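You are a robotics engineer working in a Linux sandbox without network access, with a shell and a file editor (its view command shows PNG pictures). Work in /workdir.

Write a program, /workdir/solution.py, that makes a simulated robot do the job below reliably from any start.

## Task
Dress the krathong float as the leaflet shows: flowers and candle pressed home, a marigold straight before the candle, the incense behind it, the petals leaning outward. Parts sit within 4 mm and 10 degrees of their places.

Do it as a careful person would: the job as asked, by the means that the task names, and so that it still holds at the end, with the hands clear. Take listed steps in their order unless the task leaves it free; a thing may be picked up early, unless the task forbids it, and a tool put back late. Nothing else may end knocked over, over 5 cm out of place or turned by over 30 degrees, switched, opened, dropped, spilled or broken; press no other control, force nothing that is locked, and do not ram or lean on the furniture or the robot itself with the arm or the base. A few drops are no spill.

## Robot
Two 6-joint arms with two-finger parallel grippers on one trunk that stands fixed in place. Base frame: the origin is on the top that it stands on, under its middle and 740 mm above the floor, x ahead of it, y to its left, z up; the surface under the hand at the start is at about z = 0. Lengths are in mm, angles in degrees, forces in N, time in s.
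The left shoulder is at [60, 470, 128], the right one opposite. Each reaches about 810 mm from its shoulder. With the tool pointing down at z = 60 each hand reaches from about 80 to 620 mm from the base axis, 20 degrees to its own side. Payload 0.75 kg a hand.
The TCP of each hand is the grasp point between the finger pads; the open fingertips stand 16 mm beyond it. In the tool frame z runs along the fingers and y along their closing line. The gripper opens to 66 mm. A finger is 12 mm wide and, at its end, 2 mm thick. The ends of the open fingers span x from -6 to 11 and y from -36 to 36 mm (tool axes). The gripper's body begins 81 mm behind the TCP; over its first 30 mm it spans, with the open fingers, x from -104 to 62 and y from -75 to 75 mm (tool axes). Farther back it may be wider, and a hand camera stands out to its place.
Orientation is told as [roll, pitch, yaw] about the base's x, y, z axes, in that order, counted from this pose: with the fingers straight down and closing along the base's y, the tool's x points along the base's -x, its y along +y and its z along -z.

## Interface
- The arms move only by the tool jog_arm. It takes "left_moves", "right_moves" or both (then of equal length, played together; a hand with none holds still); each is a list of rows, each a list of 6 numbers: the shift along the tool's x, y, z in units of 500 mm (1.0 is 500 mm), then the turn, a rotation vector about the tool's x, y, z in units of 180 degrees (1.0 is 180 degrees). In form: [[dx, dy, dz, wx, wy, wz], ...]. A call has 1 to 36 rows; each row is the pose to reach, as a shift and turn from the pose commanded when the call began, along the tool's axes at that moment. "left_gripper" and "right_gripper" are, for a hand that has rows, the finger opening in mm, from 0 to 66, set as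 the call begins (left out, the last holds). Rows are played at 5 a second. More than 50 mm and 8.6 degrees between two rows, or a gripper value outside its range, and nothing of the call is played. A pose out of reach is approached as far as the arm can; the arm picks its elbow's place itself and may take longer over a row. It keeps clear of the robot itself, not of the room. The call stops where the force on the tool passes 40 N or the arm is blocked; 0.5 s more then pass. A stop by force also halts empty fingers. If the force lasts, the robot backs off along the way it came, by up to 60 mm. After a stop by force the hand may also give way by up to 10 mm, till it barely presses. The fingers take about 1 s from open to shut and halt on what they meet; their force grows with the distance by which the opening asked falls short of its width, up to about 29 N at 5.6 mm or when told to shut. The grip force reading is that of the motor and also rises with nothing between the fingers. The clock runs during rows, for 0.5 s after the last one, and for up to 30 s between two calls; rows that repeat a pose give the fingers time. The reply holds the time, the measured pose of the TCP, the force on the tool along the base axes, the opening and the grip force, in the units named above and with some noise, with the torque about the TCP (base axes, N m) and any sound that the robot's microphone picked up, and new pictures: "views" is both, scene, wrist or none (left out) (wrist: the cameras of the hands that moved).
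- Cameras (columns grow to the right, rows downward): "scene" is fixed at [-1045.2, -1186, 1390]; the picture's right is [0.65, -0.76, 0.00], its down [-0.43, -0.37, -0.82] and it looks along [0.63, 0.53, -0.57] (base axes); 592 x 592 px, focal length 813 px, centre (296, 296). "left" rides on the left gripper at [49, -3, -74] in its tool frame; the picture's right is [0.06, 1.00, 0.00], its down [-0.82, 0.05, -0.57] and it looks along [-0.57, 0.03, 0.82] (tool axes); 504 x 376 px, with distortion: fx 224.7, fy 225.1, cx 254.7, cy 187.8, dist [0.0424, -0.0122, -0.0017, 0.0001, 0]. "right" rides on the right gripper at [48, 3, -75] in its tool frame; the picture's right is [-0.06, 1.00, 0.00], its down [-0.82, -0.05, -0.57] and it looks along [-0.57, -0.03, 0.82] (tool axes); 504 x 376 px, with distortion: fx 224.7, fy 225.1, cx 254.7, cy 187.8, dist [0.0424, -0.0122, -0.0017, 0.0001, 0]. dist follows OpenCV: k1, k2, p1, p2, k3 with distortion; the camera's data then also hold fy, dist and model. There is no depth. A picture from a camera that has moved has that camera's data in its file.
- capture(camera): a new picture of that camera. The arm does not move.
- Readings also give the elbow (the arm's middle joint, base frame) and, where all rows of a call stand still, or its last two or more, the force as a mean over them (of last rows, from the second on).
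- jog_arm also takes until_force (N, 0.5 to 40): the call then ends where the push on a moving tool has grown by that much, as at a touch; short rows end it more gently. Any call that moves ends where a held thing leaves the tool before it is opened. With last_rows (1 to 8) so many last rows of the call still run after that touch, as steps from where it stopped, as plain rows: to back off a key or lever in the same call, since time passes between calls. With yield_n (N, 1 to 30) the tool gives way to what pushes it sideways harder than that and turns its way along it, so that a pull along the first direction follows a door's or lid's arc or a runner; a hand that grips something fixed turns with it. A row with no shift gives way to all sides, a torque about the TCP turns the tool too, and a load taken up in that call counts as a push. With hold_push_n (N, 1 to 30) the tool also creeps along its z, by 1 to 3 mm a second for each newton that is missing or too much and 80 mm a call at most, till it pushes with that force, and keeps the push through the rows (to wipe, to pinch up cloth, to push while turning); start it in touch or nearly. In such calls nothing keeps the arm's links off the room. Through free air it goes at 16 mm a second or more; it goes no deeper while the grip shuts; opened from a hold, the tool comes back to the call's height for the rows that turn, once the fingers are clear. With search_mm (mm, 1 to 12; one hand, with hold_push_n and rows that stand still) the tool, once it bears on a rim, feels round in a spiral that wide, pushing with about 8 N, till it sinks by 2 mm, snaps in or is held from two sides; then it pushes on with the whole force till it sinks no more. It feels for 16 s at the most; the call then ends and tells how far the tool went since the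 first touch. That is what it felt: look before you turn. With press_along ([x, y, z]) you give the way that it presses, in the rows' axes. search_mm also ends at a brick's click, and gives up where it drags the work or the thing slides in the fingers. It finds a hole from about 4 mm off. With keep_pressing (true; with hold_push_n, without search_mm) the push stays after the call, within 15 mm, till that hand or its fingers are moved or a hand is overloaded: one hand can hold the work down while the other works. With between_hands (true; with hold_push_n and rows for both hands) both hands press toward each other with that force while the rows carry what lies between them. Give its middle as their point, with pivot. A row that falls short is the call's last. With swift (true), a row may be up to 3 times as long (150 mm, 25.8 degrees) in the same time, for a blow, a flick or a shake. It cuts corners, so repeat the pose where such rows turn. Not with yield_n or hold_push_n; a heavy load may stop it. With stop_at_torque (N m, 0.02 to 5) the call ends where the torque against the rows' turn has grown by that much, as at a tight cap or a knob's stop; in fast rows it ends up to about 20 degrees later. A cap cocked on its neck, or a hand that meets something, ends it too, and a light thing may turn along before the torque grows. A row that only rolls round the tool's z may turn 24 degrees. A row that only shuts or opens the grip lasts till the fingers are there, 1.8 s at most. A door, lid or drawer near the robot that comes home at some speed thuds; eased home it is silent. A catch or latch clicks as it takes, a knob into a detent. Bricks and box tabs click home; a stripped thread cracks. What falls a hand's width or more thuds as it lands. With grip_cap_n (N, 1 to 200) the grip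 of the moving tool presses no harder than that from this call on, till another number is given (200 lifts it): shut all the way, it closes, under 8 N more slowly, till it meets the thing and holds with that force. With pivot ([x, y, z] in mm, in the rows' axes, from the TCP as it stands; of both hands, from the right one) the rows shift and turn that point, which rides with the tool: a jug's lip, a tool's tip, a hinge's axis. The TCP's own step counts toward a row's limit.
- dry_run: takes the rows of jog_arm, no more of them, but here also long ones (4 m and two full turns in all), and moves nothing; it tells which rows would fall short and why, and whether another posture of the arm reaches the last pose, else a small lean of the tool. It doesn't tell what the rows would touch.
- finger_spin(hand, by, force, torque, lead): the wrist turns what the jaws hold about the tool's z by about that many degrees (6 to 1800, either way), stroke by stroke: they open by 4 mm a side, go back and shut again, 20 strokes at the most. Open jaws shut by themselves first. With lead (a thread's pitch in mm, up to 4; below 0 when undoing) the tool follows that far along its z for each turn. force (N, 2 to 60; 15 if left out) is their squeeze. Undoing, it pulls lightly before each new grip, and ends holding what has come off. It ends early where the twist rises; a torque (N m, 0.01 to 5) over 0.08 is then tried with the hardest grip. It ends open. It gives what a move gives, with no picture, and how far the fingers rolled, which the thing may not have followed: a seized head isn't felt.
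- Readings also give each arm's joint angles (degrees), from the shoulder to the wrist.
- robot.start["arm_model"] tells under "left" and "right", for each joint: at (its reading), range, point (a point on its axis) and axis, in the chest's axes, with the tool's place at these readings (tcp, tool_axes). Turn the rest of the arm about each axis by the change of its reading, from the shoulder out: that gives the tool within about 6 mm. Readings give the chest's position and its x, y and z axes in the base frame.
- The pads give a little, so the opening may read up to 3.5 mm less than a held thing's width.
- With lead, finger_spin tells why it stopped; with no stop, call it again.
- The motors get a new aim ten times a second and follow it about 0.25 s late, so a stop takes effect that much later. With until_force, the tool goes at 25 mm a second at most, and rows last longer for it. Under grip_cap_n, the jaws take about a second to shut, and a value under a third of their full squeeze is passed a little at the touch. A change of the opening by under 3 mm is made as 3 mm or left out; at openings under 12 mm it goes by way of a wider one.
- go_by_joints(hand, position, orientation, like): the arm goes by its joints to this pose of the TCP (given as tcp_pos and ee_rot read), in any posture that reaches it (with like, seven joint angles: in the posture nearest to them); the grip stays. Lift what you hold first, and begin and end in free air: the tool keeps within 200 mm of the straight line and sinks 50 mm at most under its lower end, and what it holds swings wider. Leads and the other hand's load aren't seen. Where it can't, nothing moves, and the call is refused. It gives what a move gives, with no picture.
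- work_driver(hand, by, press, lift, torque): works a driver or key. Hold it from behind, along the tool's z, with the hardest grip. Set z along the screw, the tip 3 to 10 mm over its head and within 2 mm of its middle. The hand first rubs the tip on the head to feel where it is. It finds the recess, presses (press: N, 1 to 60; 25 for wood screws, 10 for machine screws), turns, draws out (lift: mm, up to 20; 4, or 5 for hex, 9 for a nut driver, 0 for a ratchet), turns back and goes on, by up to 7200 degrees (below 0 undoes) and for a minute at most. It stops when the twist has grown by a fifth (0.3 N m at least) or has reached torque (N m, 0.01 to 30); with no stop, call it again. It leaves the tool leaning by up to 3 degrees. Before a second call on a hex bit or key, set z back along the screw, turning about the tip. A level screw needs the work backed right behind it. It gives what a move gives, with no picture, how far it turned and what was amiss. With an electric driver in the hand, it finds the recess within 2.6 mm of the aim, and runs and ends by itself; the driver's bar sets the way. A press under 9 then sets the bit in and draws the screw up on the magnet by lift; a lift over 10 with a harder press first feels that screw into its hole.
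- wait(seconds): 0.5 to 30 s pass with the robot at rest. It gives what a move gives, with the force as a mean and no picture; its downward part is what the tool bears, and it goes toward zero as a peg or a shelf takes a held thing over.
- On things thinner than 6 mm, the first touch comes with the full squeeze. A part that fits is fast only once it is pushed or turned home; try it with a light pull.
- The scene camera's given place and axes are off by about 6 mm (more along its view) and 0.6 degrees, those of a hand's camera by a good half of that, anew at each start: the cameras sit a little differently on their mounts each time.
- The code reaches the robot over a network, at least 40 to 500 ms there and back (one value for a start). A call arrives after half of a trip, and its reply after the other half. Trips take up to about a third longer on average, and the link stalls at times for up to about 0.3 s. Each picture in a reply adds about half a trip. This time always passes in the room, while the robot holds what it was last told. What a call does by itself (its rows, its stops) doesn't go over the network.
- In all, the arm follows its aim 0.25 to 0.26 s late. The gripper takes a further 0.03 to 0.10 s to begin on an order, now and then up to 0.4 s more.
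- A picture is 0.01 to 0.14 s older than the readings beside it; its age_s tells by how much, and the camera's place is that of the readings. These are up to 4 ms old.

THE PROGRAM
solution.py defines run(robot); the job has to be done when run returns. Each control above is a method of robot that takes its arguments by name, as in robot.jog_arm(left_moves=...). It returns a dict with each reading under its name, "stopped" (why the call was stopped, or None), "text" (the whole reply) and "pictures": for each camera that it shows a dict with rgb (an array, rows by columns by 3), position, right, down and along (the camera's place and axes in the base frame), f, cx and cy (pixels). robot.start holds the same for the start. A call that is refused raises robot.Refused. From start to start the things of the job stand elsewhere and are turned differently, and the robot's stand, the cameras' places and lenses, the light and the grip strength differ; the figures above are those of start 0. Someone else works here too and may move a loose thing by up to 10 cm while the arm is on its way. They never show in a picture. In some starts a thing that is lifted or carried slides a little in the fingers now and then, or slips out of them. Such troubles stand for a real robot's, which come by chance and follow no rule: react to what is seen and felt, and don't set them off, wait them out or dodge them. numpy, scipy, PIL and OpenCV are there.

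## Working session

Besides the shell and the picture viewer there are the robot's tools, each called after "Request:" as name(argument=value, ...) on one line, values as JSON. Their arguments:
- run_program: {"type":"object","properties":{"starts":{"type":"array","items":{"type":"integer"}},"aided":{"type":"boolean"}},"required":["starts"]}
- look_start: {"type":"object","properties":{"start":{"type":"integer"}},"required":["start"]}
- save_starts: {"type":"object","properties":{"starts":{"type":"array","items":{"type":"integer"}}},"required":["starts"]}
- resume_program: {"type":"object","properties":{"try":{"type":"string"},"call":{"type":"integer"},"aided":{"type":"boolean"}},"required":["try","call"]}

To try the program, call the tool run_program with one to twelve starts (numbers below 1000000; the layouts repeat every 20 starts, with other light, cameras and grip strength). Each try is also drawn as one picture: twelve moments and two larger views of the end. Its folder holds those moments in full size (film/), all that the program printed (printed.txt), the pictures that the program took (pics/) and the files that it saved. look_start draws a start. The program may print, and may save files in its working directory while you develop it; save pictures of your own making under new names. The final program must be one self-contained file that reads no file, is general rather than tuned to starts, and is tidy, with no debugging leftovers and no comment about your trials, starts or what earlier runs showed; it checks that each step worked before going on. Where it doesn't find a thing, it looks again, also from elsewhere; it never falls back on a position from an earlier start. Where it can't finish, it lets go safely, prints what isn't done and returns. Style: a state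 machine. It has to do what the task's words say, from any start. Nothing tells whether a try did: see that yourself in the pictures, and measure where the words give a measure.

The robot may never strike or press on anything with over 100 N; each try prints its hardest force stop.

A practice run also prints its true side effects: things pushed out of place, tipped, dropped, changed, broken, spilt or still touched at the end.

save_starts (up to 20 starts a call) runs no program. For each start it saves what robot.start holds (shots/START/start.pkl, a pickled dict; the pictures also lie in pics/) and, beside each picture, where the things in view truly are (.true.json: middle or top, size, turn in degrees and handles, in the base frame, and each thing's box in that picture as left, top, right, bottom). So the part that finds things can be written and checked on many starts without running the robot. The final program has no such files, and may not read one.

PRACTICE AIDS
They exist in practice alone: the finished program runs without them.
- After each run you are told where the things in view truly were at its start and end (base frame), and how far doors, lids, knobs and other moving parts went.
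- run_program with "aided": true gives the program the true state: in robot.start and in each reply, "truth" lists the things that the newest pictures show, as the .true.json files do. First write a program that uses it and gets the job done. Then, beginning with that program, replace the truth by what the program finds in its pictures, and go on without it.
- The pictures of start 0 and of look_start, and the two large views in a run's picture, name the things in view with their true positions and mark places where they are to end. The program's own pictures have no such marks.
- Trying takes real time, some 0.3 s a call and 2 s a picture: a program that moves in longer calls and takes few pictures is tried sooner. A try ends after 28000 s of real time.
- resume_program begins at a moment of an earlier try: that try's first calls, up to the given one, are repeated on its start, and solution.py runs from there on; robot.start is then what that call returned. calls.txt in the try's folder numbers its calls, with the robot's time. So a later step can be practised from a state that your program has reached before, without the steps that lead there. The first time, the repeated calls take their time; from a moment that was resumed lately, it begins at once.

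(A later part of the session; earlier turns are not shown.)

```bash
cd /workdir && sed -n 1,420p solution.py
```

```text
"""Dress a krathong float with two arms, guided by the hand cameras."""
import copy
import itertools
from dataclasses import dataclass

import cv2
import numpy as np
from scipy.optimize import least_squares
from scipy.spatial.transform import Rotation

# ---------------------------------------------------------------- geometry
# Lengths are in mm and angles in degrees. A pose is a 4 x 4 matrix.

UP = np.array([0.0, 0.0, 1.0])


def vec(*values):
    return np.array(values, float)


def length(v):
    return float(np.linalg.norm(v))


def unit(v):
    return np.asarray(v, float) / max(length(v), 1e-9)


def heading(v):
    return float(np.degrees(np.arctan2(v[1], v[0])))


def shift(x, y=None, z=None):
    pose = np.eye(4)
    pose[:3, 3] = x if y is None else (x, y, z)
    return pose


def _turn(i, j, angle):
    c, s = np.cos(np.radians(angle)), np.sin(np.radians(angle))
    pose = np.eye(4)
    pose[i, i], pose[i, j], pose[j, i], pose[j, j] = c, -s, s, c
    return pose


def rot_x(angle):
    return _turn(1, 2, angle)


def rot_y(angle):
    return _turn(2, 0, angle)


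def rot_z(angle):
    return _turn(0, 1, angle)


def rot(rotvec):
    pose = np.eye(4)
    pose[:3, :3] = cv2.Rodrigues(np.radians(np.asarray(rotvec, float)))[0]
    return pose


def rotvec_of(pose):
    return Rotation.from_matrix(pose[:3, :3]).as_rotvec(degrees=True)


def inverse(pose):
    out = np.eye(4)
    out[:3, :3] = pose[:3, :3].T
    out[:3, 3] = -pose[:3, :3].T @ pose[:3, 3]
    return out


def apply(pose, points):
    return np.asarray(points, float) @ pose[:3, :3].T + pose[:3, 3]


def nudge(pose, change, about=None):
    """The pose shifted by change[:3] and turned by change[3:], both along the outer axes."""
    about = pose[:3, 3] if about is None else about
    return shift(about + change[:3]) @ rot(change[3:]) @ shift(-about) @ pose


def difference(a, b):
    """The shift and turn that take pose b to pose a."""
    return np.r_[a[:3, 3] - b[:3, 3], rotvec_of(a @ inverse(b))]


def raised(pose, height):
    return shift(0, 0, height) @ pose


def flat(x, y, yaw):
    return shift(x, y, 0.0) @ rot_z(yaw)


def hand_pose(position, yaw, lean=0.0):
    """Fingers down with the camera looking toward yaw, leaning forward by lean."""
    return shift(position) @ rot_z(yaw) @ rot_y(180.0 - lean)


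# ---------------------------------------------------------------- the arms

UPPER_ARM, FOREARM, HAND = vec(60.0, 0.0, 300.0), 300.0, 199.7
JOINT_LOW = vec(-170, -98, 24, -165, -100, -168)
JOINT_HIGH = vec(170, 66, 160, 165, 121, 168)
STIFFNESS = np.radians(vec(43, 265, 227, 10.4, 37, 10.4))      # N m per degree
PLAY = vec(0.22, 0.7, 0.45, 0.05, 0.05, 0.35)                  # half the friction band, degrees


class Trouble(Exception):
    """A step did not work out; the text says how."""


class Arm:
    """One arm. Its poses are as the motors read them; see Hand for true ones."""

    def __init__(self, robot, side):
        self.robot, self.side = robot, side
        self.signs = vec(-1, 1, 1, -1, 1, -1) if side == "left" else np.ones(6)
        self.shoulder = robot.start["chest position"] + vec(*robot.start["arm_model"][side]["point"][1])
        self.take(robot.start)
        self.command = self.read.copy()
        self.snapped = False
        self.sag = np.zeros(6)      # what the aim of each joint has to add for it to get there
        self.load = np.zeros(6)     # where each joint's aim lies in its friction band, -1 to 1
        self.lags = []              # by how much the joints trailed their aims after each step of a creep

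    def take(self, reply):
        def reading(name):
            return np.array(reply[f"{self.side}_{name}"], float)
        roll, pitch, yaw = reading("ee_rot")
        self.read = shift(reading("tcp_pos")) @ rot_z(yaw) @ rot_y(pitch) @ rot_x(roll) @ rot_y(180)
        self.joints = reading("joint angles")[[0, 1, 3, 4, 5, 6]] * self.signs
        self.force = reading("contact_force")
        self.width = float(reading("width"))
        self.reply = reply

    def frames(self, q):
        waist = shift(self.shoulder) @ rot_z(q[0])
        upper = waist @ rot_y(q[1])
        elbow = upper @ shift(UPPER_ARM) @ rot_y(q[2])
        roll = elbow @ shift(0, 0, FOREARM) @ rot_z(q[3])
        wrist = roll @ rot_y(q[4])
        return waist, upper, elbow, roll, wrist, wrist @ shift(0, 0, HAND) @ rot_z(q[5])

    def forward(self, q):
        return self.frames(q)[-1]

    def solve(self, pose):
        """Joint angles for a pose, elbow up; the arm stretches toward one that is too far."""
        wrist = pose[:3, 3] - HAND * pose[:3, 2] - self.shoulder
        upper, offset = length(UPPER_ARM), np.arctan2(UPPER_ARM[0], UPPER_ARM[2])
        bend = np.arccos(np.clip((wrist @ wrist - upper ** 2 - FOREARM ** 2) / (2 * upper * FOREARM), -1, 1))
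        lift = np.arctan2(length(wrist[:2]), wrist[2]) - np.arctan2(FOREARM * np.sin(bend),
                                                                    upper + FOREARM * np.cos(bend))
        q = [heading(wrist), np.degrees(lift - offset), np.degrees(bend + offset)]
        m = (rot_y(-q[1] - q[2]) @ rot_z(-q[0]) @ pose)[:3, :3]
        return np.r_[q, np.degrees([np.arctan2(m[1, 2], m[0, 2]), np.arccos(np.clip(m[2, 2], -1, 1)),
                                    np.arctan2(m[2, 1], -m[2, 0])])]

    def margin(self, pose):
        """Degrees by which the pose stays inside the joints' useful ranges."""
        q = self.solve(pose)
        return float(min((q - JOINT_LOW).min(), (JOINT_HIGH - q).min(), q[4] - 15.0))

    def send(self, poses, grip=None, **options):
        """Play commanded poses as rows and keep track of the command and the joints' friction."""
        before, aim_before, self.lags = self.joints, self.solve(self.command), []
        steps = [inverse(self.command) @ pose for pose in poses]
        options[f"{self.side}_moves"] = [np.r_[s[:3, 3] / 500, rotvec_of(s) / 180].tolist() for s in steps]
        if grip is not None:
            options[f"{self.side}_gripper"] = float(grip)
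        self.take(self.robot.jog_arm(**options))
        self.snapped |= "snap" in self.reply["text"]
        if self.reply["stopped"] or "out of reach" in self.reply["text"]:
            self.command, self.load = self.read.copy(), np.zeros(6)
            raise Trouble(f"the {self.side} arm stopped: {self.reply['stopped'] or 'out of reach'}")
        self.command = poses[-1]
        slip = self.solve(self.command) - aim_before - (self.joints - before)
        self.load = np.clip(self.load + slip / PLAY, -1, 1)

    def play(self, aims, **options):
        """Command these joint angles in turn, in rows and calls of a size that the robot takes."""
        poses, last = [], self.command
        for goal in map(self.forward, aims):
            change = difference(goal, last)
            count = int(max(length(change[:3]) / 48, length(change[3:]) / 8.4)) + 1
            poses += [nudge(last, change * k / count) for k in range(1, count + 1)]
            last = goal
        while poses:
            count = 1
            while count < min(len(poses), 36) and length(difference(poses[count], self.command)[3:]) < 165:
                count += 1
            self.send(poses[:count], **options)
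            poses = poses[count:]

    def follow(self, path, touching=False, **options):
        """Pass through read poses, with each joint's aim led across its friction band."""
        q, load, aims = self.solve(self.read), self.load, []
        if not touching:
            self.sag = self.solve(self.command) - q - load * PLAY
        load = load * (np.abs([self.solve(pose) - q for pose in path]).max(axis=0) > 0.01)
        for pose in path:
            step = self.solve(pose) - q
            q, load = q + step, np.where(np.abs(step) > 0.05, np.sign(step), load)
            aims.append(q + self.sag + load * PLAY)
        self.play(aims, **options)
        self.load = load

    def bear(self, path, point, force, bias=0.0):
        """Pass through read poses while a point of the tool pushes with this force."""
        aims = []
        for pose in path:
            q = self.solve(pose)
            torques = [np.cross(apply(pose, point) - frame[:3, 3], force) @ frame[:3, axis] / 1000
                       for frame, axis in zip(self.frames(q), (2, 1, 1, 2, 1, 2))]
            aims.append(q + self.sag + torques / STIFFNESS + np.sign(torques) * PLAY * (0, 1, 0, 0, 0, 0) + bias)
        self.play(aims)
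        self.load = np.zeros(6)

    def lean_on(self, depth):
        """Aim the shoulder lower by about this much, to tell a joint that sticks from a touch."""
        reach = length((self.read[:3, 3] - self.shoulder)[:2])
        self.play([self.solve(self.command) + vec(0, np.degrees(depth / reach), 0, 0, 0, 0)] * 2)

    def relax(self):
        """Stop pushing and stay in place."""
        self.bear([self.read] * 2, np.zeros(3), np.zeros(3))

    def grip(self, opening, **options):
        self.send([self.command] * 2, grip=opening, **options)

    def straight(self, start, goal, step):
        """Poses on a straight line; the hand turns the way that its joints allow."""
        q0, q1 = self.solve(start), self.solve(goal)
        turn = max(length(difference(goal, start)[3:]), abs(q1[5] - q0[5] - q1[0] + q0[0]))
        count = int(max(length(goal[:3, 3] - start[:3, 3]) / step, turn / 7.0)) + 1
        path = []
        for t in np.arange(1, count + 1) / count:
            pose = nudge(start, difference(goal, start) * t) if turn < 20 else self.forward(q0 + (q1 - q0) * t)
            pose[:3, 3] = start[:3, 3] * (1 - t) + goal[:3, 3] * t
            path.append(pose)
        return path


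# ---------------------------------------------------------------- pictures

def ramp(value, zero, one):
    return np.clip((value - zero) / (one - zero), 0.0, 1.0)


def sample(image, pixels):
    """The image's values at any array of pixel positions."""
    pixels = np.asarray(pixels, np.float32)
    count = pixels.size // 2
    grid = np.zeros((count // 64 + 1, 64, 2), np.float32)
    grid.reshape(-1, 2)[:count] = pixels.reshape(-1, 2)
    values = cv2.remap(image, grid, None, cv2.INTER_LINEAR).reshape((-1,) + image.shape[2:])
    return values[:count].reshape(pixels.shape[:-1] + image.shape[2:])


class View:
    """An undistorted picture, its colours relative to the table's, and the camera's pose."""

    def __init__(self, picture, pose, white):
        self.pose, self.focal = pose, picture["f"]
        self.centre = vec(picture["cx"], picture["cy"]) - 0.5
        lens = np.array([[self.focal, 0, self.centre[0]], [0, picture["fy"], self.centre[1]], [0, 0, 1]])
        self.matrix = lens.copy()
        self.matrix[1, 1] = self.focal
        self.size = vec(*picture["rgb"].shape[1::-1])
        maps = cv2.initUndistortRectifyMap(lens, np.asarray(picture["dist"], float), None, self.matrix,
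                                           picture["rgb"].shape[1::-1], cv2.CV_32FC1)
        self.raw = cv2.remap(picture["rgb"].astype(np.float32), *maps, cv2.INTER_LINEAR)
        self.cover = []     # bodies close before the camera: the fingers and what they hold
        self.paint(white)

    def paint(self, white):
        self.rgb = self.raw / np.float32(white)
        self.masks, self.marks = {}, None
        red, green, blue = np.moveaxis(cv2.GaussianBlur(self.rgb, (0, 0), 0.7) + 0.015, 2, 0)
        self.bright = np.maximum(np.maximum(red, green), blue)
        self.red, self.blue = np.log(red / green), np.log(blue / green)

    def mask(self, colour):
        """How surely each pixel has this colour, from 0 to 1."""
        if colour not in self.masks:
            self.masks[colour] = np.minimum.reduce(COLOURS[colour](self)).astype(np.float32)
        return self.masks[colour]

    def project(self, points):
        local = apply(inverse(self.pose), points)
        return local[..., :2] / np.maximum(local[..., 2:], 1.0) * self.focal + self.centre

    def shows(self, pixels, border=4):
        return ((pixels > border) & (pixels < self.size - 1 - border)).all(axis=-1)

    def share(self, colour, points):
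        """How much of the colour shows at each point."""
        return sample(self.mask(colour), self.project(points))

    def free_of(self, bodies):
        """A mask of what neither these convex bodies nor the hand hide."""
        free = 1 - cv2.morphologyEx(self.mask("black"), cv2.MORPH_OPEN, np.ones((15, 15), np.uint8))
        for body in self.cover + bodies:
            pixels = self.project(body)
            if np.abs(pixels).max() < 5000:
                cv2.fillConvexPoly(free, cv2.convexHull(np.round(pixels).astype(np.int32)), 0.0)
        return cv2.erode(free, np.ones((5, 5), np.uint8))

    def in_sight(self, points, free):
        pixels = self.project(points)
        return self.shows(pixels, 10) & (sample(free, pixels) > 0.5)

    def spots(self):
        """Centres and areas of small dark marks on a lighter ground."""
        if self.marks is not None:
            return self.marks
        grey = self.rgb[..., :2].mean(axis=2)
        ground = cv2.morphologyEx(grey, cv2.MORPH_CLOSE, np.ones((15, 15), np.uint8))
        dark = (grey < 0.6 * ground).astype(np.uint8)
        faint = (grey < 0.82 * ground) & (cv2.dilate(dark, np.ones((11, 11), np.uint8)) == 0)
        count, labels, boxes, _ = cv2.connectedComponentsWithStats(dark | faint)
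        found = []
        for label, (x, y, width, height, area) in enumerate(boxes[1:count], 1):
            if not (2 < area < 1200 and self.shows(vec(x, y)) and self.shows(vec(x + width, y + height))):
                continue
            window = np.s_[y - 3:y + height + 3, x - 3:x + width + 3]
            core = (labels[window] == label).astype(np.uint8)
            near = cv2.dilate(core, np.ones((5, 5), np.uint8)) > 0
            around = grey[window][(cv2.dilate(core, np.ones((7, 7), np.uint8)) > 0) & ~near]
            level = np.median(around) + 1e-3
            weight = ramp(grey[window], 0.85 * level, 0.15 * level) * near
            if level > 0.25 and np.percentile(around, 5) > 0.55 * level and weight.sum() > 0.08 * area:
                rows, columns = np.mgrid[window]
                found.append([(weight * columns).sum() / weight.sum(), (weight * rows).sum() / weight.sum(),
                              weight.sum()])
        self.marks = np.array(found).reshape(-1, 3)
        return self.marks


COLOURS = {
    "black": lambda v: [ramp(v.bright, 0.62, 0.48), ramp(np.abs(v.red), 0.42, 0.28),
                        ramp(np.abs(v.blue), 0.55, 0.4)],
    "cloth": lambda v: [ramp(v.bright, 0.5, 0.65), ramp(np.abs(v.red), 0.16, 0.08), ramp(np.abs(v.blue), 0.2, 0.1)],
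    "cream": lambda v: [ramp(v.bright, 0.85, 1.1), ramp(v.red, -0.01, -0.035), ramp(v.blue, 0.09, 0.03)],
    "pale": lambda v: [ramp(v.rgb[..., 0], 0.4, 0.55), ramp(v.red, -0.22, -0.12), ramp(v.red, 0.14, 0.06)],
    "wood": lambda v: [ramp(v.red, 0.1, 0.24), ramp(v.blue, 0.0, -0.08), ramp(v.blue, -0.85, -0.65)],
    "orange": lambda v: [ramp(v.red, 0.3, 0.4), ramp(v.blue, -0.55, -0.85)],
    "yellow": lambda v: [ramp(v.red, 0.45, 0.35), ramp(v.red, 0.0, 0.1), ramp(v.blue, -0.5, -0.8)],
    "purple": lambda v: [ramp(v.red, 0.2, 0.4), ramp(v.blue, 0.2, 0.5)],
    "red": lambda v: [ramp(v.red, 0.5, 0.9), ramp(v.blue, 0.5, 0.3), ramp(v.blue, -0.45, -0.25)],
    "green": lambda v: [ramp(v.red, -0.02, -0.18), ramp(v.blue + v.red, -0.35, -0.55)],
    "other": lambda v: [1 - v.mask("green")],
}


def silhouette(view, corners, spacing=4.0):
    """Points along the outline of a convex body, with the outward normals in the picture."""
    pixels = view.project(corners)
    order = cv2.convexHull(pixels.astype(np.float32), returnPoints=False).ravel()
    sides = pixels[np.roll(order, -1)] - pixels[order]
    spans = np.linalg.norm(sides, axis=1) + 1e-9
    ends = np.cumsum(spans)
    along = np.linspace(0, ends[-1], int(np.clip(ends[-1] / spacing, 12, 400)), endpoint=False) + 0.5
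    side = np.minimum(np.searchsorted(ends, along), len(order) - 1)
    part = (1 - (ends[side] - along) / spans[side])[:, None]
    points = corners[order[side]] * (1 - part) + corners[np.roll(order, -1)[side]] * part
    return points, sides[side][:, ::-1] * vec(1, -1) / spans[side, None]


def trace(view, points, normals, colour, reach, ground=None):
    """Where the colour ends across an expected outline: rows of point, normal and found pixel."""
    shown = view.shows(view.project(points))
    points, normals, pixels = points[shown], normals[shown], view.project(points[shown])
    steps = np.arange(-reach - 3.0, reach + 3.1, 0.5)
    lines = pixels[:, None] + normals[:, None] * steps[:, None]
    inside = sample(view.mask(colour), lines) > 0.5
    ends = inside[:, 6:-7] & ~inside[:, 7:-6] & inside[:, 3:-10] & ~inside[:, 11:-2]
    at = np.where(ends, np.abs(steps[6:-7] + 0.25), np.inf).argmin(axis=1)
    rows = np.arange(len(points))
    window = lines[rows[:, None], at[:, None] + np.arange(14)]
    colours = sample(view.rgb, window)
    inner, outer = colours[:, 1:4].mean(axis=1), colours[:, -4:-1].mean(axis=1)
    contrast = ((inner - outer) ** 2).sum(axis=1) + 1e-9
    filled = np.einsum("nkc,nc->nk", colours[:, 3:11] - outer[:, None], inner - outer) / contrast[:, None]
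    found = window[:, 3] + normals * (0.5 * np.clip(filled, 0, 1).sum(axis=1, keepdims=True) - 0.25)
    beyond = window[:, -1]
    free = sample(view.mask(ground), beyond) > 0.5 if ground else sample(view.mask("black"), beyond) < 0.5
    good = ends[rows, at] & free & view.shows(found, 10) & (contrast > 0.002)
    return np.c_[points, normals, found, np.ones(len(points))][good]


def trace_shade(view, points, normals, reach, hues):
    """Like trace, where pale ground meets a darker mark whose red lies between two bounds."""
    steps = np.arange(-reach - 3.0, reach + 3.1, 0.5)
    lines = view.project(points)[:, None] + normals[:, None] * steps[:, None]
    level, hue = sample(view.rgb[..., 0].copy(), lines), sample(view.red, lines)[:, 9:-3]
    fall = level[:, :-4] - level[:, 4:]
    before, here, after = fall[:, 3:-5], fall[:, 4:-4], fall[:, 5:-3]
    edges = ((here >= before) & (here > after) & (level[:, 8:-4] < 0.78 * level[:, 1:-11])
             & (sample(view.mask("pale"), lines)[:, 1:-11] > 0.5) & (hue > hues[0]) & (hue < hues[1]))
    at = (np.arange(len(points)), np.where(edges, np.abs(steps[6:-6]), np.inf).argmin(axis=1))
    finer = 0.25 * (after[at] - before[at]) / np.maximum(2 * here[at] - before[at] - after[at], 1e-6)
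    found = lines[:, 6:-6][at] + normals * finer[:, None]
    return np.c_[points, normals, found, np.ones(len(points))][edges[at]]


def trace_rise(view, points, normal, reach):
    """Like trace, where the picture gets brighter most steeply along one direction."""
    steps = np.arange(-reach - 2.0, reach + 2.1, 0.5)
    pixels = view.project(points)
    level = sample(view.rgb[..., 0] + view.rgb[..., 2], pixels[:, None] + normal * steps[:, None])
    rise = np.maximum(level[:, 4:] - level[:, :-4], 0)
    share = (rise / (level[:, 4:] + level[:, :-4] + 0.1))[:, 1:-1]
    weights = rise ** 2 * (np.abs(np.arange(rise.shape[1]) - 1 - share.argmax(axis=1)[:, None]) <= 4) + 1e-12
    found = pixels + normal * (weights @ steps[2:-2] / weights.sum(axis=1))[:, None]
    return np.c_[points, np.tile(normal, (len(points), 1)), found, np.ones(len(points))][share.max(axis=1) > 0.08]
```

```bash
cd /workdir && sed -n 420,860p solution.py
```

```text
    return np.c_[points, np.tile(normal, (len(points), 1)), found, np.ones(len(points))][share.max(axis=1) > 0.08]


def colour_steps(view, pixel, along, before, beyond):
    """Where the colour changes abruptly along a direction: pairs of distance from a pixel and strength."""
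    steps = np.arange(-before - 2.5, beyond + 2.6, 0.5)
    band = pixel + steps[:, None, None] * along + np.arange(-2.5, 3)[:, None] * along[::-1] * vec(1, -1)
    colours = cv2.GaussianBlur(sample(view.rgb, band).mean(axis=1), (1, 7), 1.0)
    change = np.linalg.norm(colours[4:] - colours[:-4], axis=1)
    strength = 10 * change / (np.linalg.norm(colours[2:-2], axis=1) + 0.15)
    found = []
    for k in range(3, len(change) - 3):
        if strength[k] > 0.5 and change[k - 3:k + 4].argmax() == 3:
            finer = 0.25 * (change[k + 1] - change[k - 1]) / (2 * change[k] - change[k - 1] - change[k + 1])
            found.append((steps[k + 2] + finer, strength[k]))
    return found


def trace_pin(view, pose, start, radius, channels):
    """Follow a thin pin from this far above its point to where it ends; return that pixel."""
    point, shaft = view.project(apply(pose, [[0, 0, 0], [0, 0, start]]))
    span, along = length(point - shaft), unit(point - shaft)
    across = along[::-1] * vec(1, -1)
    steps, sides = np.arange(0, span + 36, 0.5), np.arange(-20, 20.1, 0.5)
    pixels = shaft + steps[:, None, None] * along + sides[:, None] * across
    strip = cv2.GaussianBlur(sample(view.rgb, pixels) @ np.float32(channels), (0, 0), 1.0)
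    gap = int(2 * radius * view.focal / length(pose[:3, 3] - view.pose[:3, 3])) + 5
    beside = np.stack([np.roll(strip, gap, axis=1), np.roll(strip, -gap, axis=1)])
    ridge, step_up = strip - beside.max(axis=0), strip - beside.min(axis=0)
    lines = np.array([first + slope * steps for first in np.arange(-6, 6.1, 0.25)
                      for slope in np.arange(-0.16, 0.17, 0.02)])
    cells = np.stack(np.broadcast_arrays(2 * (lines - sides[0]), 2 * steps), -1)
    on_shaft = steps < max(0.8 * span, 6)
    best = np.maximum(sample(ridge, cells[:, on_shaft]), 0).sum(axis=1).argmax()
    if np.percentile(sample(ridge, cells[best, on_shaft]), 70) < 0.12:
        return None
    heights = sample(step_up, cells[best])
    level = np.median(heights[on_shaft])
    end = int((heights < 0.5 * level).argmax())
    at_hole = end >= 10 and sum(channels) < 0 and heights[end - 8:end].max() > 1.45 * level
    if end < 10 or at_hole or not view.shows(pixels[end, 40], 12):
        return None
    return shaft + (steps[end] - 0.25) * along + lines[best, end - 6] * across


def weighted(rows, weight):
    rows[:, 7] = weight
    return rows


def pin_down(points, pixels, weight):
    """Rows like those of trace for points that were found in both directions."""
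    return np.vstack([np.c_[points, np.tile(normal, (len(points), 1)), pixels, np.full(len(points), weight)]
                      for normal in np.eye(2)])


class Fit:
    """A body's pose, moved from a guess until its features lie where the picture shows them.

    match(pose, reach) gives the rows of trace; spread tells how far the guess may be off
    (a shift along and a turn about the axes of frame).
    """

    def __init__(self, view, guess, match, spread, reaches, frame):
        self.change, self.pose = np.zeros(6), guess
        prior = np.diag(1 / np.square(spread))
        for reach in reaches:
            self.rows = rows = match(self.pose, reach)
            body = apply(inverse(self.pose), rows[:, :3])
            for softness in (reach, reach / 2, reach / 4, reach / 4):
                points = apply(self.pose, body)
                pixels = view.project(points)
                self.misses = ((rows[:, 5:7] - pixels) * rows[:, 3:5]).sum(axis=1)
                slant = -((pixels - view.centre) * rows[:, 3:5]).sum(axis=1)
                depth = apply(inverse(view.pose), points)[:, 2:]
                push = np.c_[rows[:, 3:5] * view.focal, slant] / depth @ view.pose[:3, :3].T @ frame[:3, :3]
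                lever = apply(inverse(frame), points) - self.change[:3]
                slopes = np.c_[push, np.radians(np.cross(lever, push))]
                weights = rows[:, 7] / (1 + (self.misses / max(softness, 0.6)) ** 2)
                self.information = slopes.T @ (slopes * weights[:, None]) + prior
                self.change += np.linalg.solve(self.information,
                                               slopes.T @ (weights * self.misses) - prior @ self.change)
                self.pose = frame @ shift(self.change[:3]) @ rot(self.change[3:]) @ inverse(frame) @ guess
        self.count = int((np.abs(self.misses) < 1.2).sum())
        self.doubt = np.sqrt(np.diag(np.linalg.inv(self.information)))


# ---------------------------------------------------------------- the hands

FINGERTIPS = vec(2, 0, 16)
FINGER_EDGE = np.array([[-5.4, -1.0], [-2.6, 15.2], [7.6, 15.2], [20.4, -22.0]])     # tool x, z
FINGER = np.array([[2 + x * half, y, z] for z, half, thick in ((16, 5.5, 2), (-30, 19.5, 17))
                   for x in (-1, 1) for y in (0, thick)])
JOINT_ERROR = vec(0.8, 0.8, 3.0, 2.0, 4.0)          # usual offsets of joints 2 to 6, degrees


def camera_pose(picture):
    pose = shift(picture["position"])
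    pose[:3, :3] = Rotation.from_matrix(np.transpose([picture[k] for k in ("right", "down", "along")])).as_matrix()
    return pose


def table_colour(views):
    """The commonest colour on the work area."""
    area = np.array([[x, y, 0.0] for x in range(120, 480, 8) for y in range(-420, 420, 8)])
    colours = np.vstack([sample(v.raw, p[v.shows(p) & (p[:, 1] < v.centre[1])])
                         for v in views for p in [v.project(area)]]) + 1.0
    logs = np.log(colours)
    marks = np.c_[logs[:, 1] / 0.25, (logs[:, [0, 2]] - logs[:, 1:2]) / 0.04]
    plain = marks[::7][np.abs(marks[::7, 1:]).max(axis=1) < 9]
    votes = [(np.abs(marks - mark).max(axis=1) < 1).sum() for mark in plain]
    return np.median(colours[np.abs(marks - plain[np.argmax(votes)]).max(axis=1) < 1.5], axis=0)


class Hand(Arm):
    """An arm with its camera. It learns from pictures where its fingers truly are."""

    def __init__(self, robot, side):
        super().__init__(robot, side)
        self.mount = self.stated_mount = inverse(self.read) @ camera_pose(robot.start["pictures"][side])
        self.white = np.full(3, 160.0)
        self.offsets = np.zeros(6)      # true joint angles less the read ones
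        self.model_doubt = vec(10.0, 4.0)       # of the height and the tilt
        self.trim = np.zeros(6)         # what the last picture added to the model
        self.trimmed_at = None
        self.part = None                # what it holds

    def model(self, read, offsets):
        q = self.solve(read)
        return self.forward(q + offsets) @ inverse(self.forward(q)) @ read

    def true(self, read):
        return nudge(self.model(read, self.offsets), self.trim)

    def reading_for(self, pose):
        return self.model(nudge(pose, -self.trim), -self.offsets)

    @property
    def pose(self):
        return self.true(self.read)

    def go(self, pose, step=25.0, **options):
        """Straight to a true pose."""
        self.follow(self.straight(self.read, self.reading_for(pose), step), **options)

    def creep(self, point, goal):
        """Lower a point of the tool to a place nearly below it.

        Only the shoulder and the wrist move, since the other joints stick too much for small steps.
        The shoulder's motion shakes the wrist free, so that it trails its aim by its sag alone.
        """
        q, aim, lags = self.solve(self.read), self.solve(self.command), self.lags

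        def miss(change):
            pose = self.forward(q + vec(0, change[0], 0, change[1], change[2], 0))
            return (apply(self.true(pose), point) - goal) * vec(1, 1, 0.2)
        drop, roll, pitch = least_squares(miss, vec(0.1, 0, 0), bounds=([0, -5, -4], [5, 5, 4])).x
        if lags:
            lags = lags + [aim - q]
            aim[3:5] = (q + np.mean(lags, axis=0))[3:5]
        else:
            aim += (vec(0, 1, 0, 0, 0, 0) - self.load) * PLAY
        steps = int(drop / 0.4) + 2
        self.play([aim + vec(0, drop * k / steps, 0, roll, pitch, 0) for k in range(steps + 1)])
        self.load, self.lags = vec(0, 1, 0, 0, 0, 0), lags or [self.solve(self.command) - self.solve(self.read)]

    def holds(self):
        return self.part is not None and self.width > self.part.kind.widths[0]

    def look(self):
        """A view from where the hand is now."""
        picture = self.robot.capture(camera=self.side)["pictures"][self.side]
        self.read, kept = camera_pose(picture) @ inverse(self.stated_mount), 0.0
        if self.trimmed_at is not None:
            moved = difference(self.read, self.trimmed_at)
            kept = np.exp(-length(moved[:3]) / 250 - length(moved[3:]) / 60)
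        self.trim, self.trimmed_at = self.trim * kept, self.read if kept else None
        view = View(picture, self.pose @ self.mount, self.white)
        view.read, view.doubt = self.read, self.model_doubt * np.sqrt(1.02 - kept ** 2)
        view.cover = [apply(self.pose, (FINGER + vec(0, self.width / 2, 0)) * vec(1, side, 1)) for side in (-1, 1)]
        if self.part:
            view.cover += [apply(self.part.pose, body) for body in (self.part.kind.body, self.part.kind.stem)]
        return view

    def level(self, view, pose):
        """Take the height and tilt at which a flat thing appears as the hand's own error."""
        tcp = self.pose[:3, 3]
        tilt = np.r_[np.zeros(3), np.degrees(np.cross(pose[:3, 2], UP))]
        pose = nudge(pose, tilt, tcp)
        self.trim, self.trimmed_at = self.trim + tilt - np.r_[0, 0, pose[2, 3], 0, 0, 0], self.read
        moved = self.pose @ self.mount @ inverse(view.pose)
        view.pose, view.cover = moved @ view.pose, [apply(moved, body) for body in view.cover]
        return flat(pose[0, 3], pose[1, 3], heading(pose[:, 0]))

    def find_fingers(self, views):
        """Find the camera's place on the hand from the outline of the open fingertips."""
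        view = copy.copy(views[0])
        view.pose, view.raw = self.mount, np.max([v.raw for v in views], axis=0)
        view.paint(self.white)

        def match(pose, reach):
            rows = []
            for side in (-0.5, 0.5):
                edge = np.insert(FINGER_EDGE, 1, side * self.width, axis=1)
                points, normals = silhouette(view, apply(pose, edge), 2.0)
                tip = apply(inverse(pose), points)[:, 2] > 0
                rows.append(trace(view, points[tip], normals[tip], "black", reach))
            return np.vstack(rows)
        fit = Fit(view, np.eye(4), match, vec(6, 3, 6, 0.1, 0.1, 0.2), (20, 10, 4, 2), shift(self.mount[:3, 3]))
        if fit.count < 40:
            raise Trouble("the fingertips do not show clearly")
        self.mount = inverse(fit.pose) @ self.mount

    def calibrate(self, views):
        """Find the joint offsets that put the table level and at zero in all these levelled views."""
        def errors(offsets):
            found = []
            for view in views:
                error = self.model(view.read, np.r_[0, offsets]) @ self.mount @ inverse(view.pose)
                found += [apply(error, view.pose[:3, 3])[2] - view.pose[2, 3], *np.degrees(error[:2, 2]) / 0.3]
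            return np.r_[found, offsets / JOINT_ERROR]
        self.offsets = np.r_[0, least_squares(errors, self.offsets[1:]).x]
        self.model_doubt, self.trim, self.trimmed_at = vec(2.0, 0.7), np.zeros(6), None


# ---------------------------------------------------------------- the parts
# A part's origin is the point of its pin or tab, with z up; a petal leans toward its x.

BLADE = shift(0, 0, 18) @ rot_y(10.5)
BLADE_OUTLINE = ((0, 26), (10, 26), (20, 26), (32, 22), (44, 18), (55.5, 9.5), (67, 1))     # height, half width
SLIDES = vec(0, 4, 8, 12, 16)               # how far a petal may have slid out of the fingers,
SLIDE_TOLLS = vec(0, 2, 2, 3, 4.5)          # and how unlikely that is, as a logarithm


def ring(radius, height, count=12):
    angles = np.arange(count) * 2 * np.pi / count
    return np.c_[radius * np.cos(angles), radius * np.sin(angles), np.full(count, height)]


def box(half_x, half_y, low, high):
    return np.array([[x, y, z] for x in (-half_x, half_x) for y in (-half_y, half_y) for z in (low, high)], float)


def rod(radius, low, high):
    return np.vstack([ring(radius, z) for z in np.linspace(low, high, int((high - low) / 5) + 2)])


def pompom(radius, half_height, middle, squareness):
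    """A flower head: something between a ball and a cube."""
    sphere = np.vstack([ring(np.cos(a), np.sin(a), 24) for a in np.radians(np.arange(-80, 81, 20))])
    sphere /= np.linalg.norm(sphere, squareness, axis=1, keepdims=True)
    return sphere * vec(radius, radius, half_height) + vec(0, 0, middle)


def blade():
    return apply(BLADE, [[x, y * width, z] for z, width in BLADE_OUTLINE
                         for x in (-2, 2.3) for y in (-1, -0.5, 0, 0.5, 1)])


def grips(yaws, reach, *choices, frame=np.eye(4)):
    """Tolls and tool poses for a part: each choice is a height on it and a lean, the best one first.

    The part lies this far along the fingers.
    """
    return [(0.3 * rank, frame @ hand_pose(height * UP, yaw, lean) @ shift(-1, 0, -reach))
            for rank, (height, lean) in enumerate(choices) for yaw in yaws]


@dataclass
class Kind:
    name: str
    side: str               # the hand that sets it
    colour: str
    body: np.ndarray        # points all over what shows of it when it stands
    stem: np.ndarray        # and over its pin or tab
    depth: float            # how deep it stands in its rack and in the slice
    snaps: bool
    grips: list             # tolls and tool poses in which to take it when it stands
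    opening: float          # to go round it and to let it go
    shut: float             # the opening asked to hold it; flowers and petals would be crushed by less
    squeeze: float          # the grip's greatest force
    widths: tuple           # the least and the greatest opening that reads when it is held
    pin: tuple = ()         # where its pin shows above the point, its radius, and the colour weights that find it

    @property
    def core(self):
        """Points well inside its outline."""
        return 0.75 * self.body + 0.25 * self.body.mean(axis=0)


SQUARE, ROUND = range(0, 360, 90), range(0, 360, 12)
KINDS = {kind.name: kind for kind in (
    Kind("marigold", "right", "orange", pompom(15.9, 11.4, 32.4, 3.0), rod(1.4, 0, 21), 20, True,
         grips(SQUARE, 9, (33, 35)), 42, 21, 20, (21.8, 36), (9, 1.4, (0, -1, 0))),
    Kind("amaranth", "right", "purple", pompom(11.1, 11.0, 31.3, 2.7), rod(1.4, 0, 21), 20, True,
         grips(SQUARE, 9.5, (32, 35)), 30, 13.8, 14, (14.4, 26), (11, 1.4, (0, -1, 0))),
    Kind("candle", "right", "yellow", rod(6.8, 20.2, 90), rod(1.8, 0, 20), 20, True,
         grips(ROUND, 2, (68, 32)), 26, 0, 20, (9, 16), (10, 1.8, (0, -1, 0))),
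    Kind("incense", "right", "wood", rod(2.45, 45, 140), rod(1.5, 0, 45), 22, False,
         grips(ROUND, 3, (88, 28), (106, 22), (131, 14)), 15, 0, 28, (1.8, 7), (30, 1.5, (1, -1, 0))),
    Kind("petal", "left", "green", blade(), box(1.3, 10, 0, 18), 18, False,
         grips((-90, 90), 0, (44, 0), (44, 12), (44, 24), (44, -12), frame=BLADE @ shift(0.45, 0, 0)),
         26, 1.5, 20, (3, 9)))}


class Part:
    """A part on a pin, placed relative to whatever holds it: a rack, a hand, the slice or the table."""

    spread = vec(2, 0.8, 0.7, 1.5, 2.5, 0.5)        # how far it may have moved in the fingers

    def __init__(self, kind, holder, local):
        self.kind, self.holder, self.local = KINDS[kind], holder, local
        self.rack, self.place = holder, local       # where it belongs until it is set
        self.taken = self.gripped = None        # how it sat in the hand at first, and when that was last sure
        self.doubts = 0         # how often it was not found in its place
        self.tried = []         # the grips that have been tried on it

    @property
    def pose(self):
        return self.holder.pose @ self.local

    def backed(self, grip, distance):
        """A tool pose on the part, drawn back along the part's length."""
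        return shift(self.pose[:3, 2] * distance) @ grip

    def hover(self, grip):
        """Where the hand stops to look before it goes to a grip, with the fingertips above the part."""
        extra = max(self.kind.body[:, 2].max() - grip[2, 3] - 27, 0) * bool(self.kind.pin)
        pose = self.pose @ grip
        return self.backed(shift(unit(pose[:3, 0] * vec(1, 1, 0)) * extra / 2) @ pose, 55 + extra)

    def squared(self, local):
        """The turn by which closing fingers lay the part in their middle plane."""
        return np.cross(local[:3, 2], unit(local[:3, 2] * vec(1, 0, 1)))

    def taken_by(self, hand, spot):
        """Pass into a hand whose fingers meet at this spot."""
        local = inverse(hand.pose) @ self.pose
        spot = apply(local, spot)
        self.holder, self.local = hand, nudge(local, np.r_[0, -spot[1], 0, np.degrees(self.squared(local))], spot)
        self.taken = self.gripped = self.local
        return self

    def match(self, view, pose, reach):
        return weighted(trace(view, *silhouette(view, apply(pose, self.kind.body), 3.0), self.kind.colour, reach), 0.12)

    def shown(self, view):
        """The share of the part that has its colour in the view, of what the fingers leave to see.

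        A part that does not snap in may lean a little in its seat.
        """
        leans = [0.0] if self.kind.snaps else np.linspace(-4.5, 4.5, 7)
        points = np.array([apply(nudge(self.pose, vec(0, 0, 0, x, y, 0), apply(self.pose, 10 * UP)), self.kind.core)
                           for x in leans for y in leans])
        free = view.shows(view.project(points)) * (1 - view.share("black", points))
        return float(((view.share(self.kind.colour, points) * free).sum(axis=1) / np.maximum(free.sum(axis=1), 5)).max())

    def stands(self, view):
        """Whether the part shows in its place to the hand that has just let go of it."""
        return self.shown(view) > 0.4

    def axes(self, view):
        """The axes along which spread is told."""
        return rot_z(heading(view.pose[:, 2]))

    def match_held(self, view, pose, reach):
        return self.match(view, pose, reach)

    def ends(self, view, pose, frame):
        """Rows like those of trace for the marks that tell where the part's point is, and how far it has slid."""
        point = trace_pin(view, pose, *self.kind.pin)
        return None if point is None else pin_down(np.zeros((1, 3)), [point], 6.0), 0.0

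    def slid(self, distance):
        """The part's pose if it has slid this far out along the fingers."""
        return self.holder.pose @ shift(0, 0, distance) @ self.gripped

    def track_in_hand(self, view):
        """Find how the part sits between the fingers, starting from how it was gripped."""
        frame = shift(self.holder.pose[:3, 3]) @ self.axes(view)
        fit = Fit(view, self.pose, lambda pose, reach: self.match_held(view, pose, reach), self.spread, (14, 6, 3),
                  frame)
        ends, slide = self.ends(view, fit.pose, frame)
        if ends is not None:
            def match(pose, reach):
                return np.vstack([self.match_held(view, pose, reach), np.c_[apply(pose, ends[:, :3]), ends[:, 3:]]])
            fit = Fit(view, self.slid(slide), match, self.spread, (20, 6, 3), frame)
        if length((fit.change / self.spread)) < 6:
            self.local = inverse(self.holder.pose) @ fit.pose

    def bumped(self, error):
        """The point has met something, and was this much higher than it seemed."""
        self.local = self.gripped = inverse(self.holder.pose) @ raised(self.pose, error)


class Petal(Part):
    """A petal is held by its faces, so the hand's camera sees only the strip of its near edge."""

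    spread = vec(0.4, 1.2, 1.6, 1.5, 0.8, 0.6)
    votes = 0       # for the side to which a loose petal is taken to bend

    def claim(self, views, place):
        """How well the petal is accounted for elsewhere than lying at this place."""
        if self.holder is not self.rack or self.doubts > 1:
            return 0.0
        return np.mean([self.shown(view) for view in views]) + min(length((self.pose[:3, 3] - place)[:2]) / 100, 1)

    def locate(self, view, spread, width=52.0):
        """Find a petal, squeezed to this width and bent either way, by its outline; tell whether that fits."""
        bodies = [body * vec(1, width / 52, 1) for body in (self.kind.body, self.kind.stem)]
        points, steps = apply(self.pose, np.vstack(bodies)), np.linspace(-2, 2, 9) * spread[1]
        moves = sorted((view.pose[:3, :3] @ vec(x, y, 0) for x in steps for y in steps), key=length)
        guess = shift(max(moves, key=lambda move: view.share("green", points + move).mean() - length(move) / 300))
        guess = guess @ self.pose

        def match(pose, reach):
            return weighted(np.vstack([trace(view, *silhouette(view, apply(pose, body), 3.0), "green", reach, "other")
                                       for body in bodies]), 0.3)
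        fits = [Fit(view, pose, match, spread, (16, 8, 4, 2), guess @ BLADE @ shift(0, 0, 25))
                for pose in (guess, guess @ BLADE @ rot_z(180) @ inverse(BLADE))]
        expected = len(silhouette(view, apply(guess, bodies[0]), 3.0)[0])
        if max(fit.count for fit in fits) < 0.6 * expected:
            return False
        self.votes += fits[0].count - fits[1].count
        self.local, self.votes = inverse(self.holder.pose) @ fits[self.votes < 0].pose, abs(self.votes)
        return True

    def stands(self, view):
        beyond = apply(self.pose @ BLADE, [[11, y, z] for y in (-15, 0, 15) for z in (25, 35, 45)])
        return super().stands(view) and view.share("green", beyond).mean() < 0.5

    def backed(self, grip, distance):
        return shift((self.pose @ BLADE)[:3, 2] * distance) @ grip

    def squared(self, local):
        face = (local @ BLADE)[:3, 0]
        return np.cross(face, vec(0, np.sign(face[1]), 0))

    def axes(self, view):
        return shift(-(self.pose @ BLADE)[:3, 3]) @ self.pose @ BLADE
```

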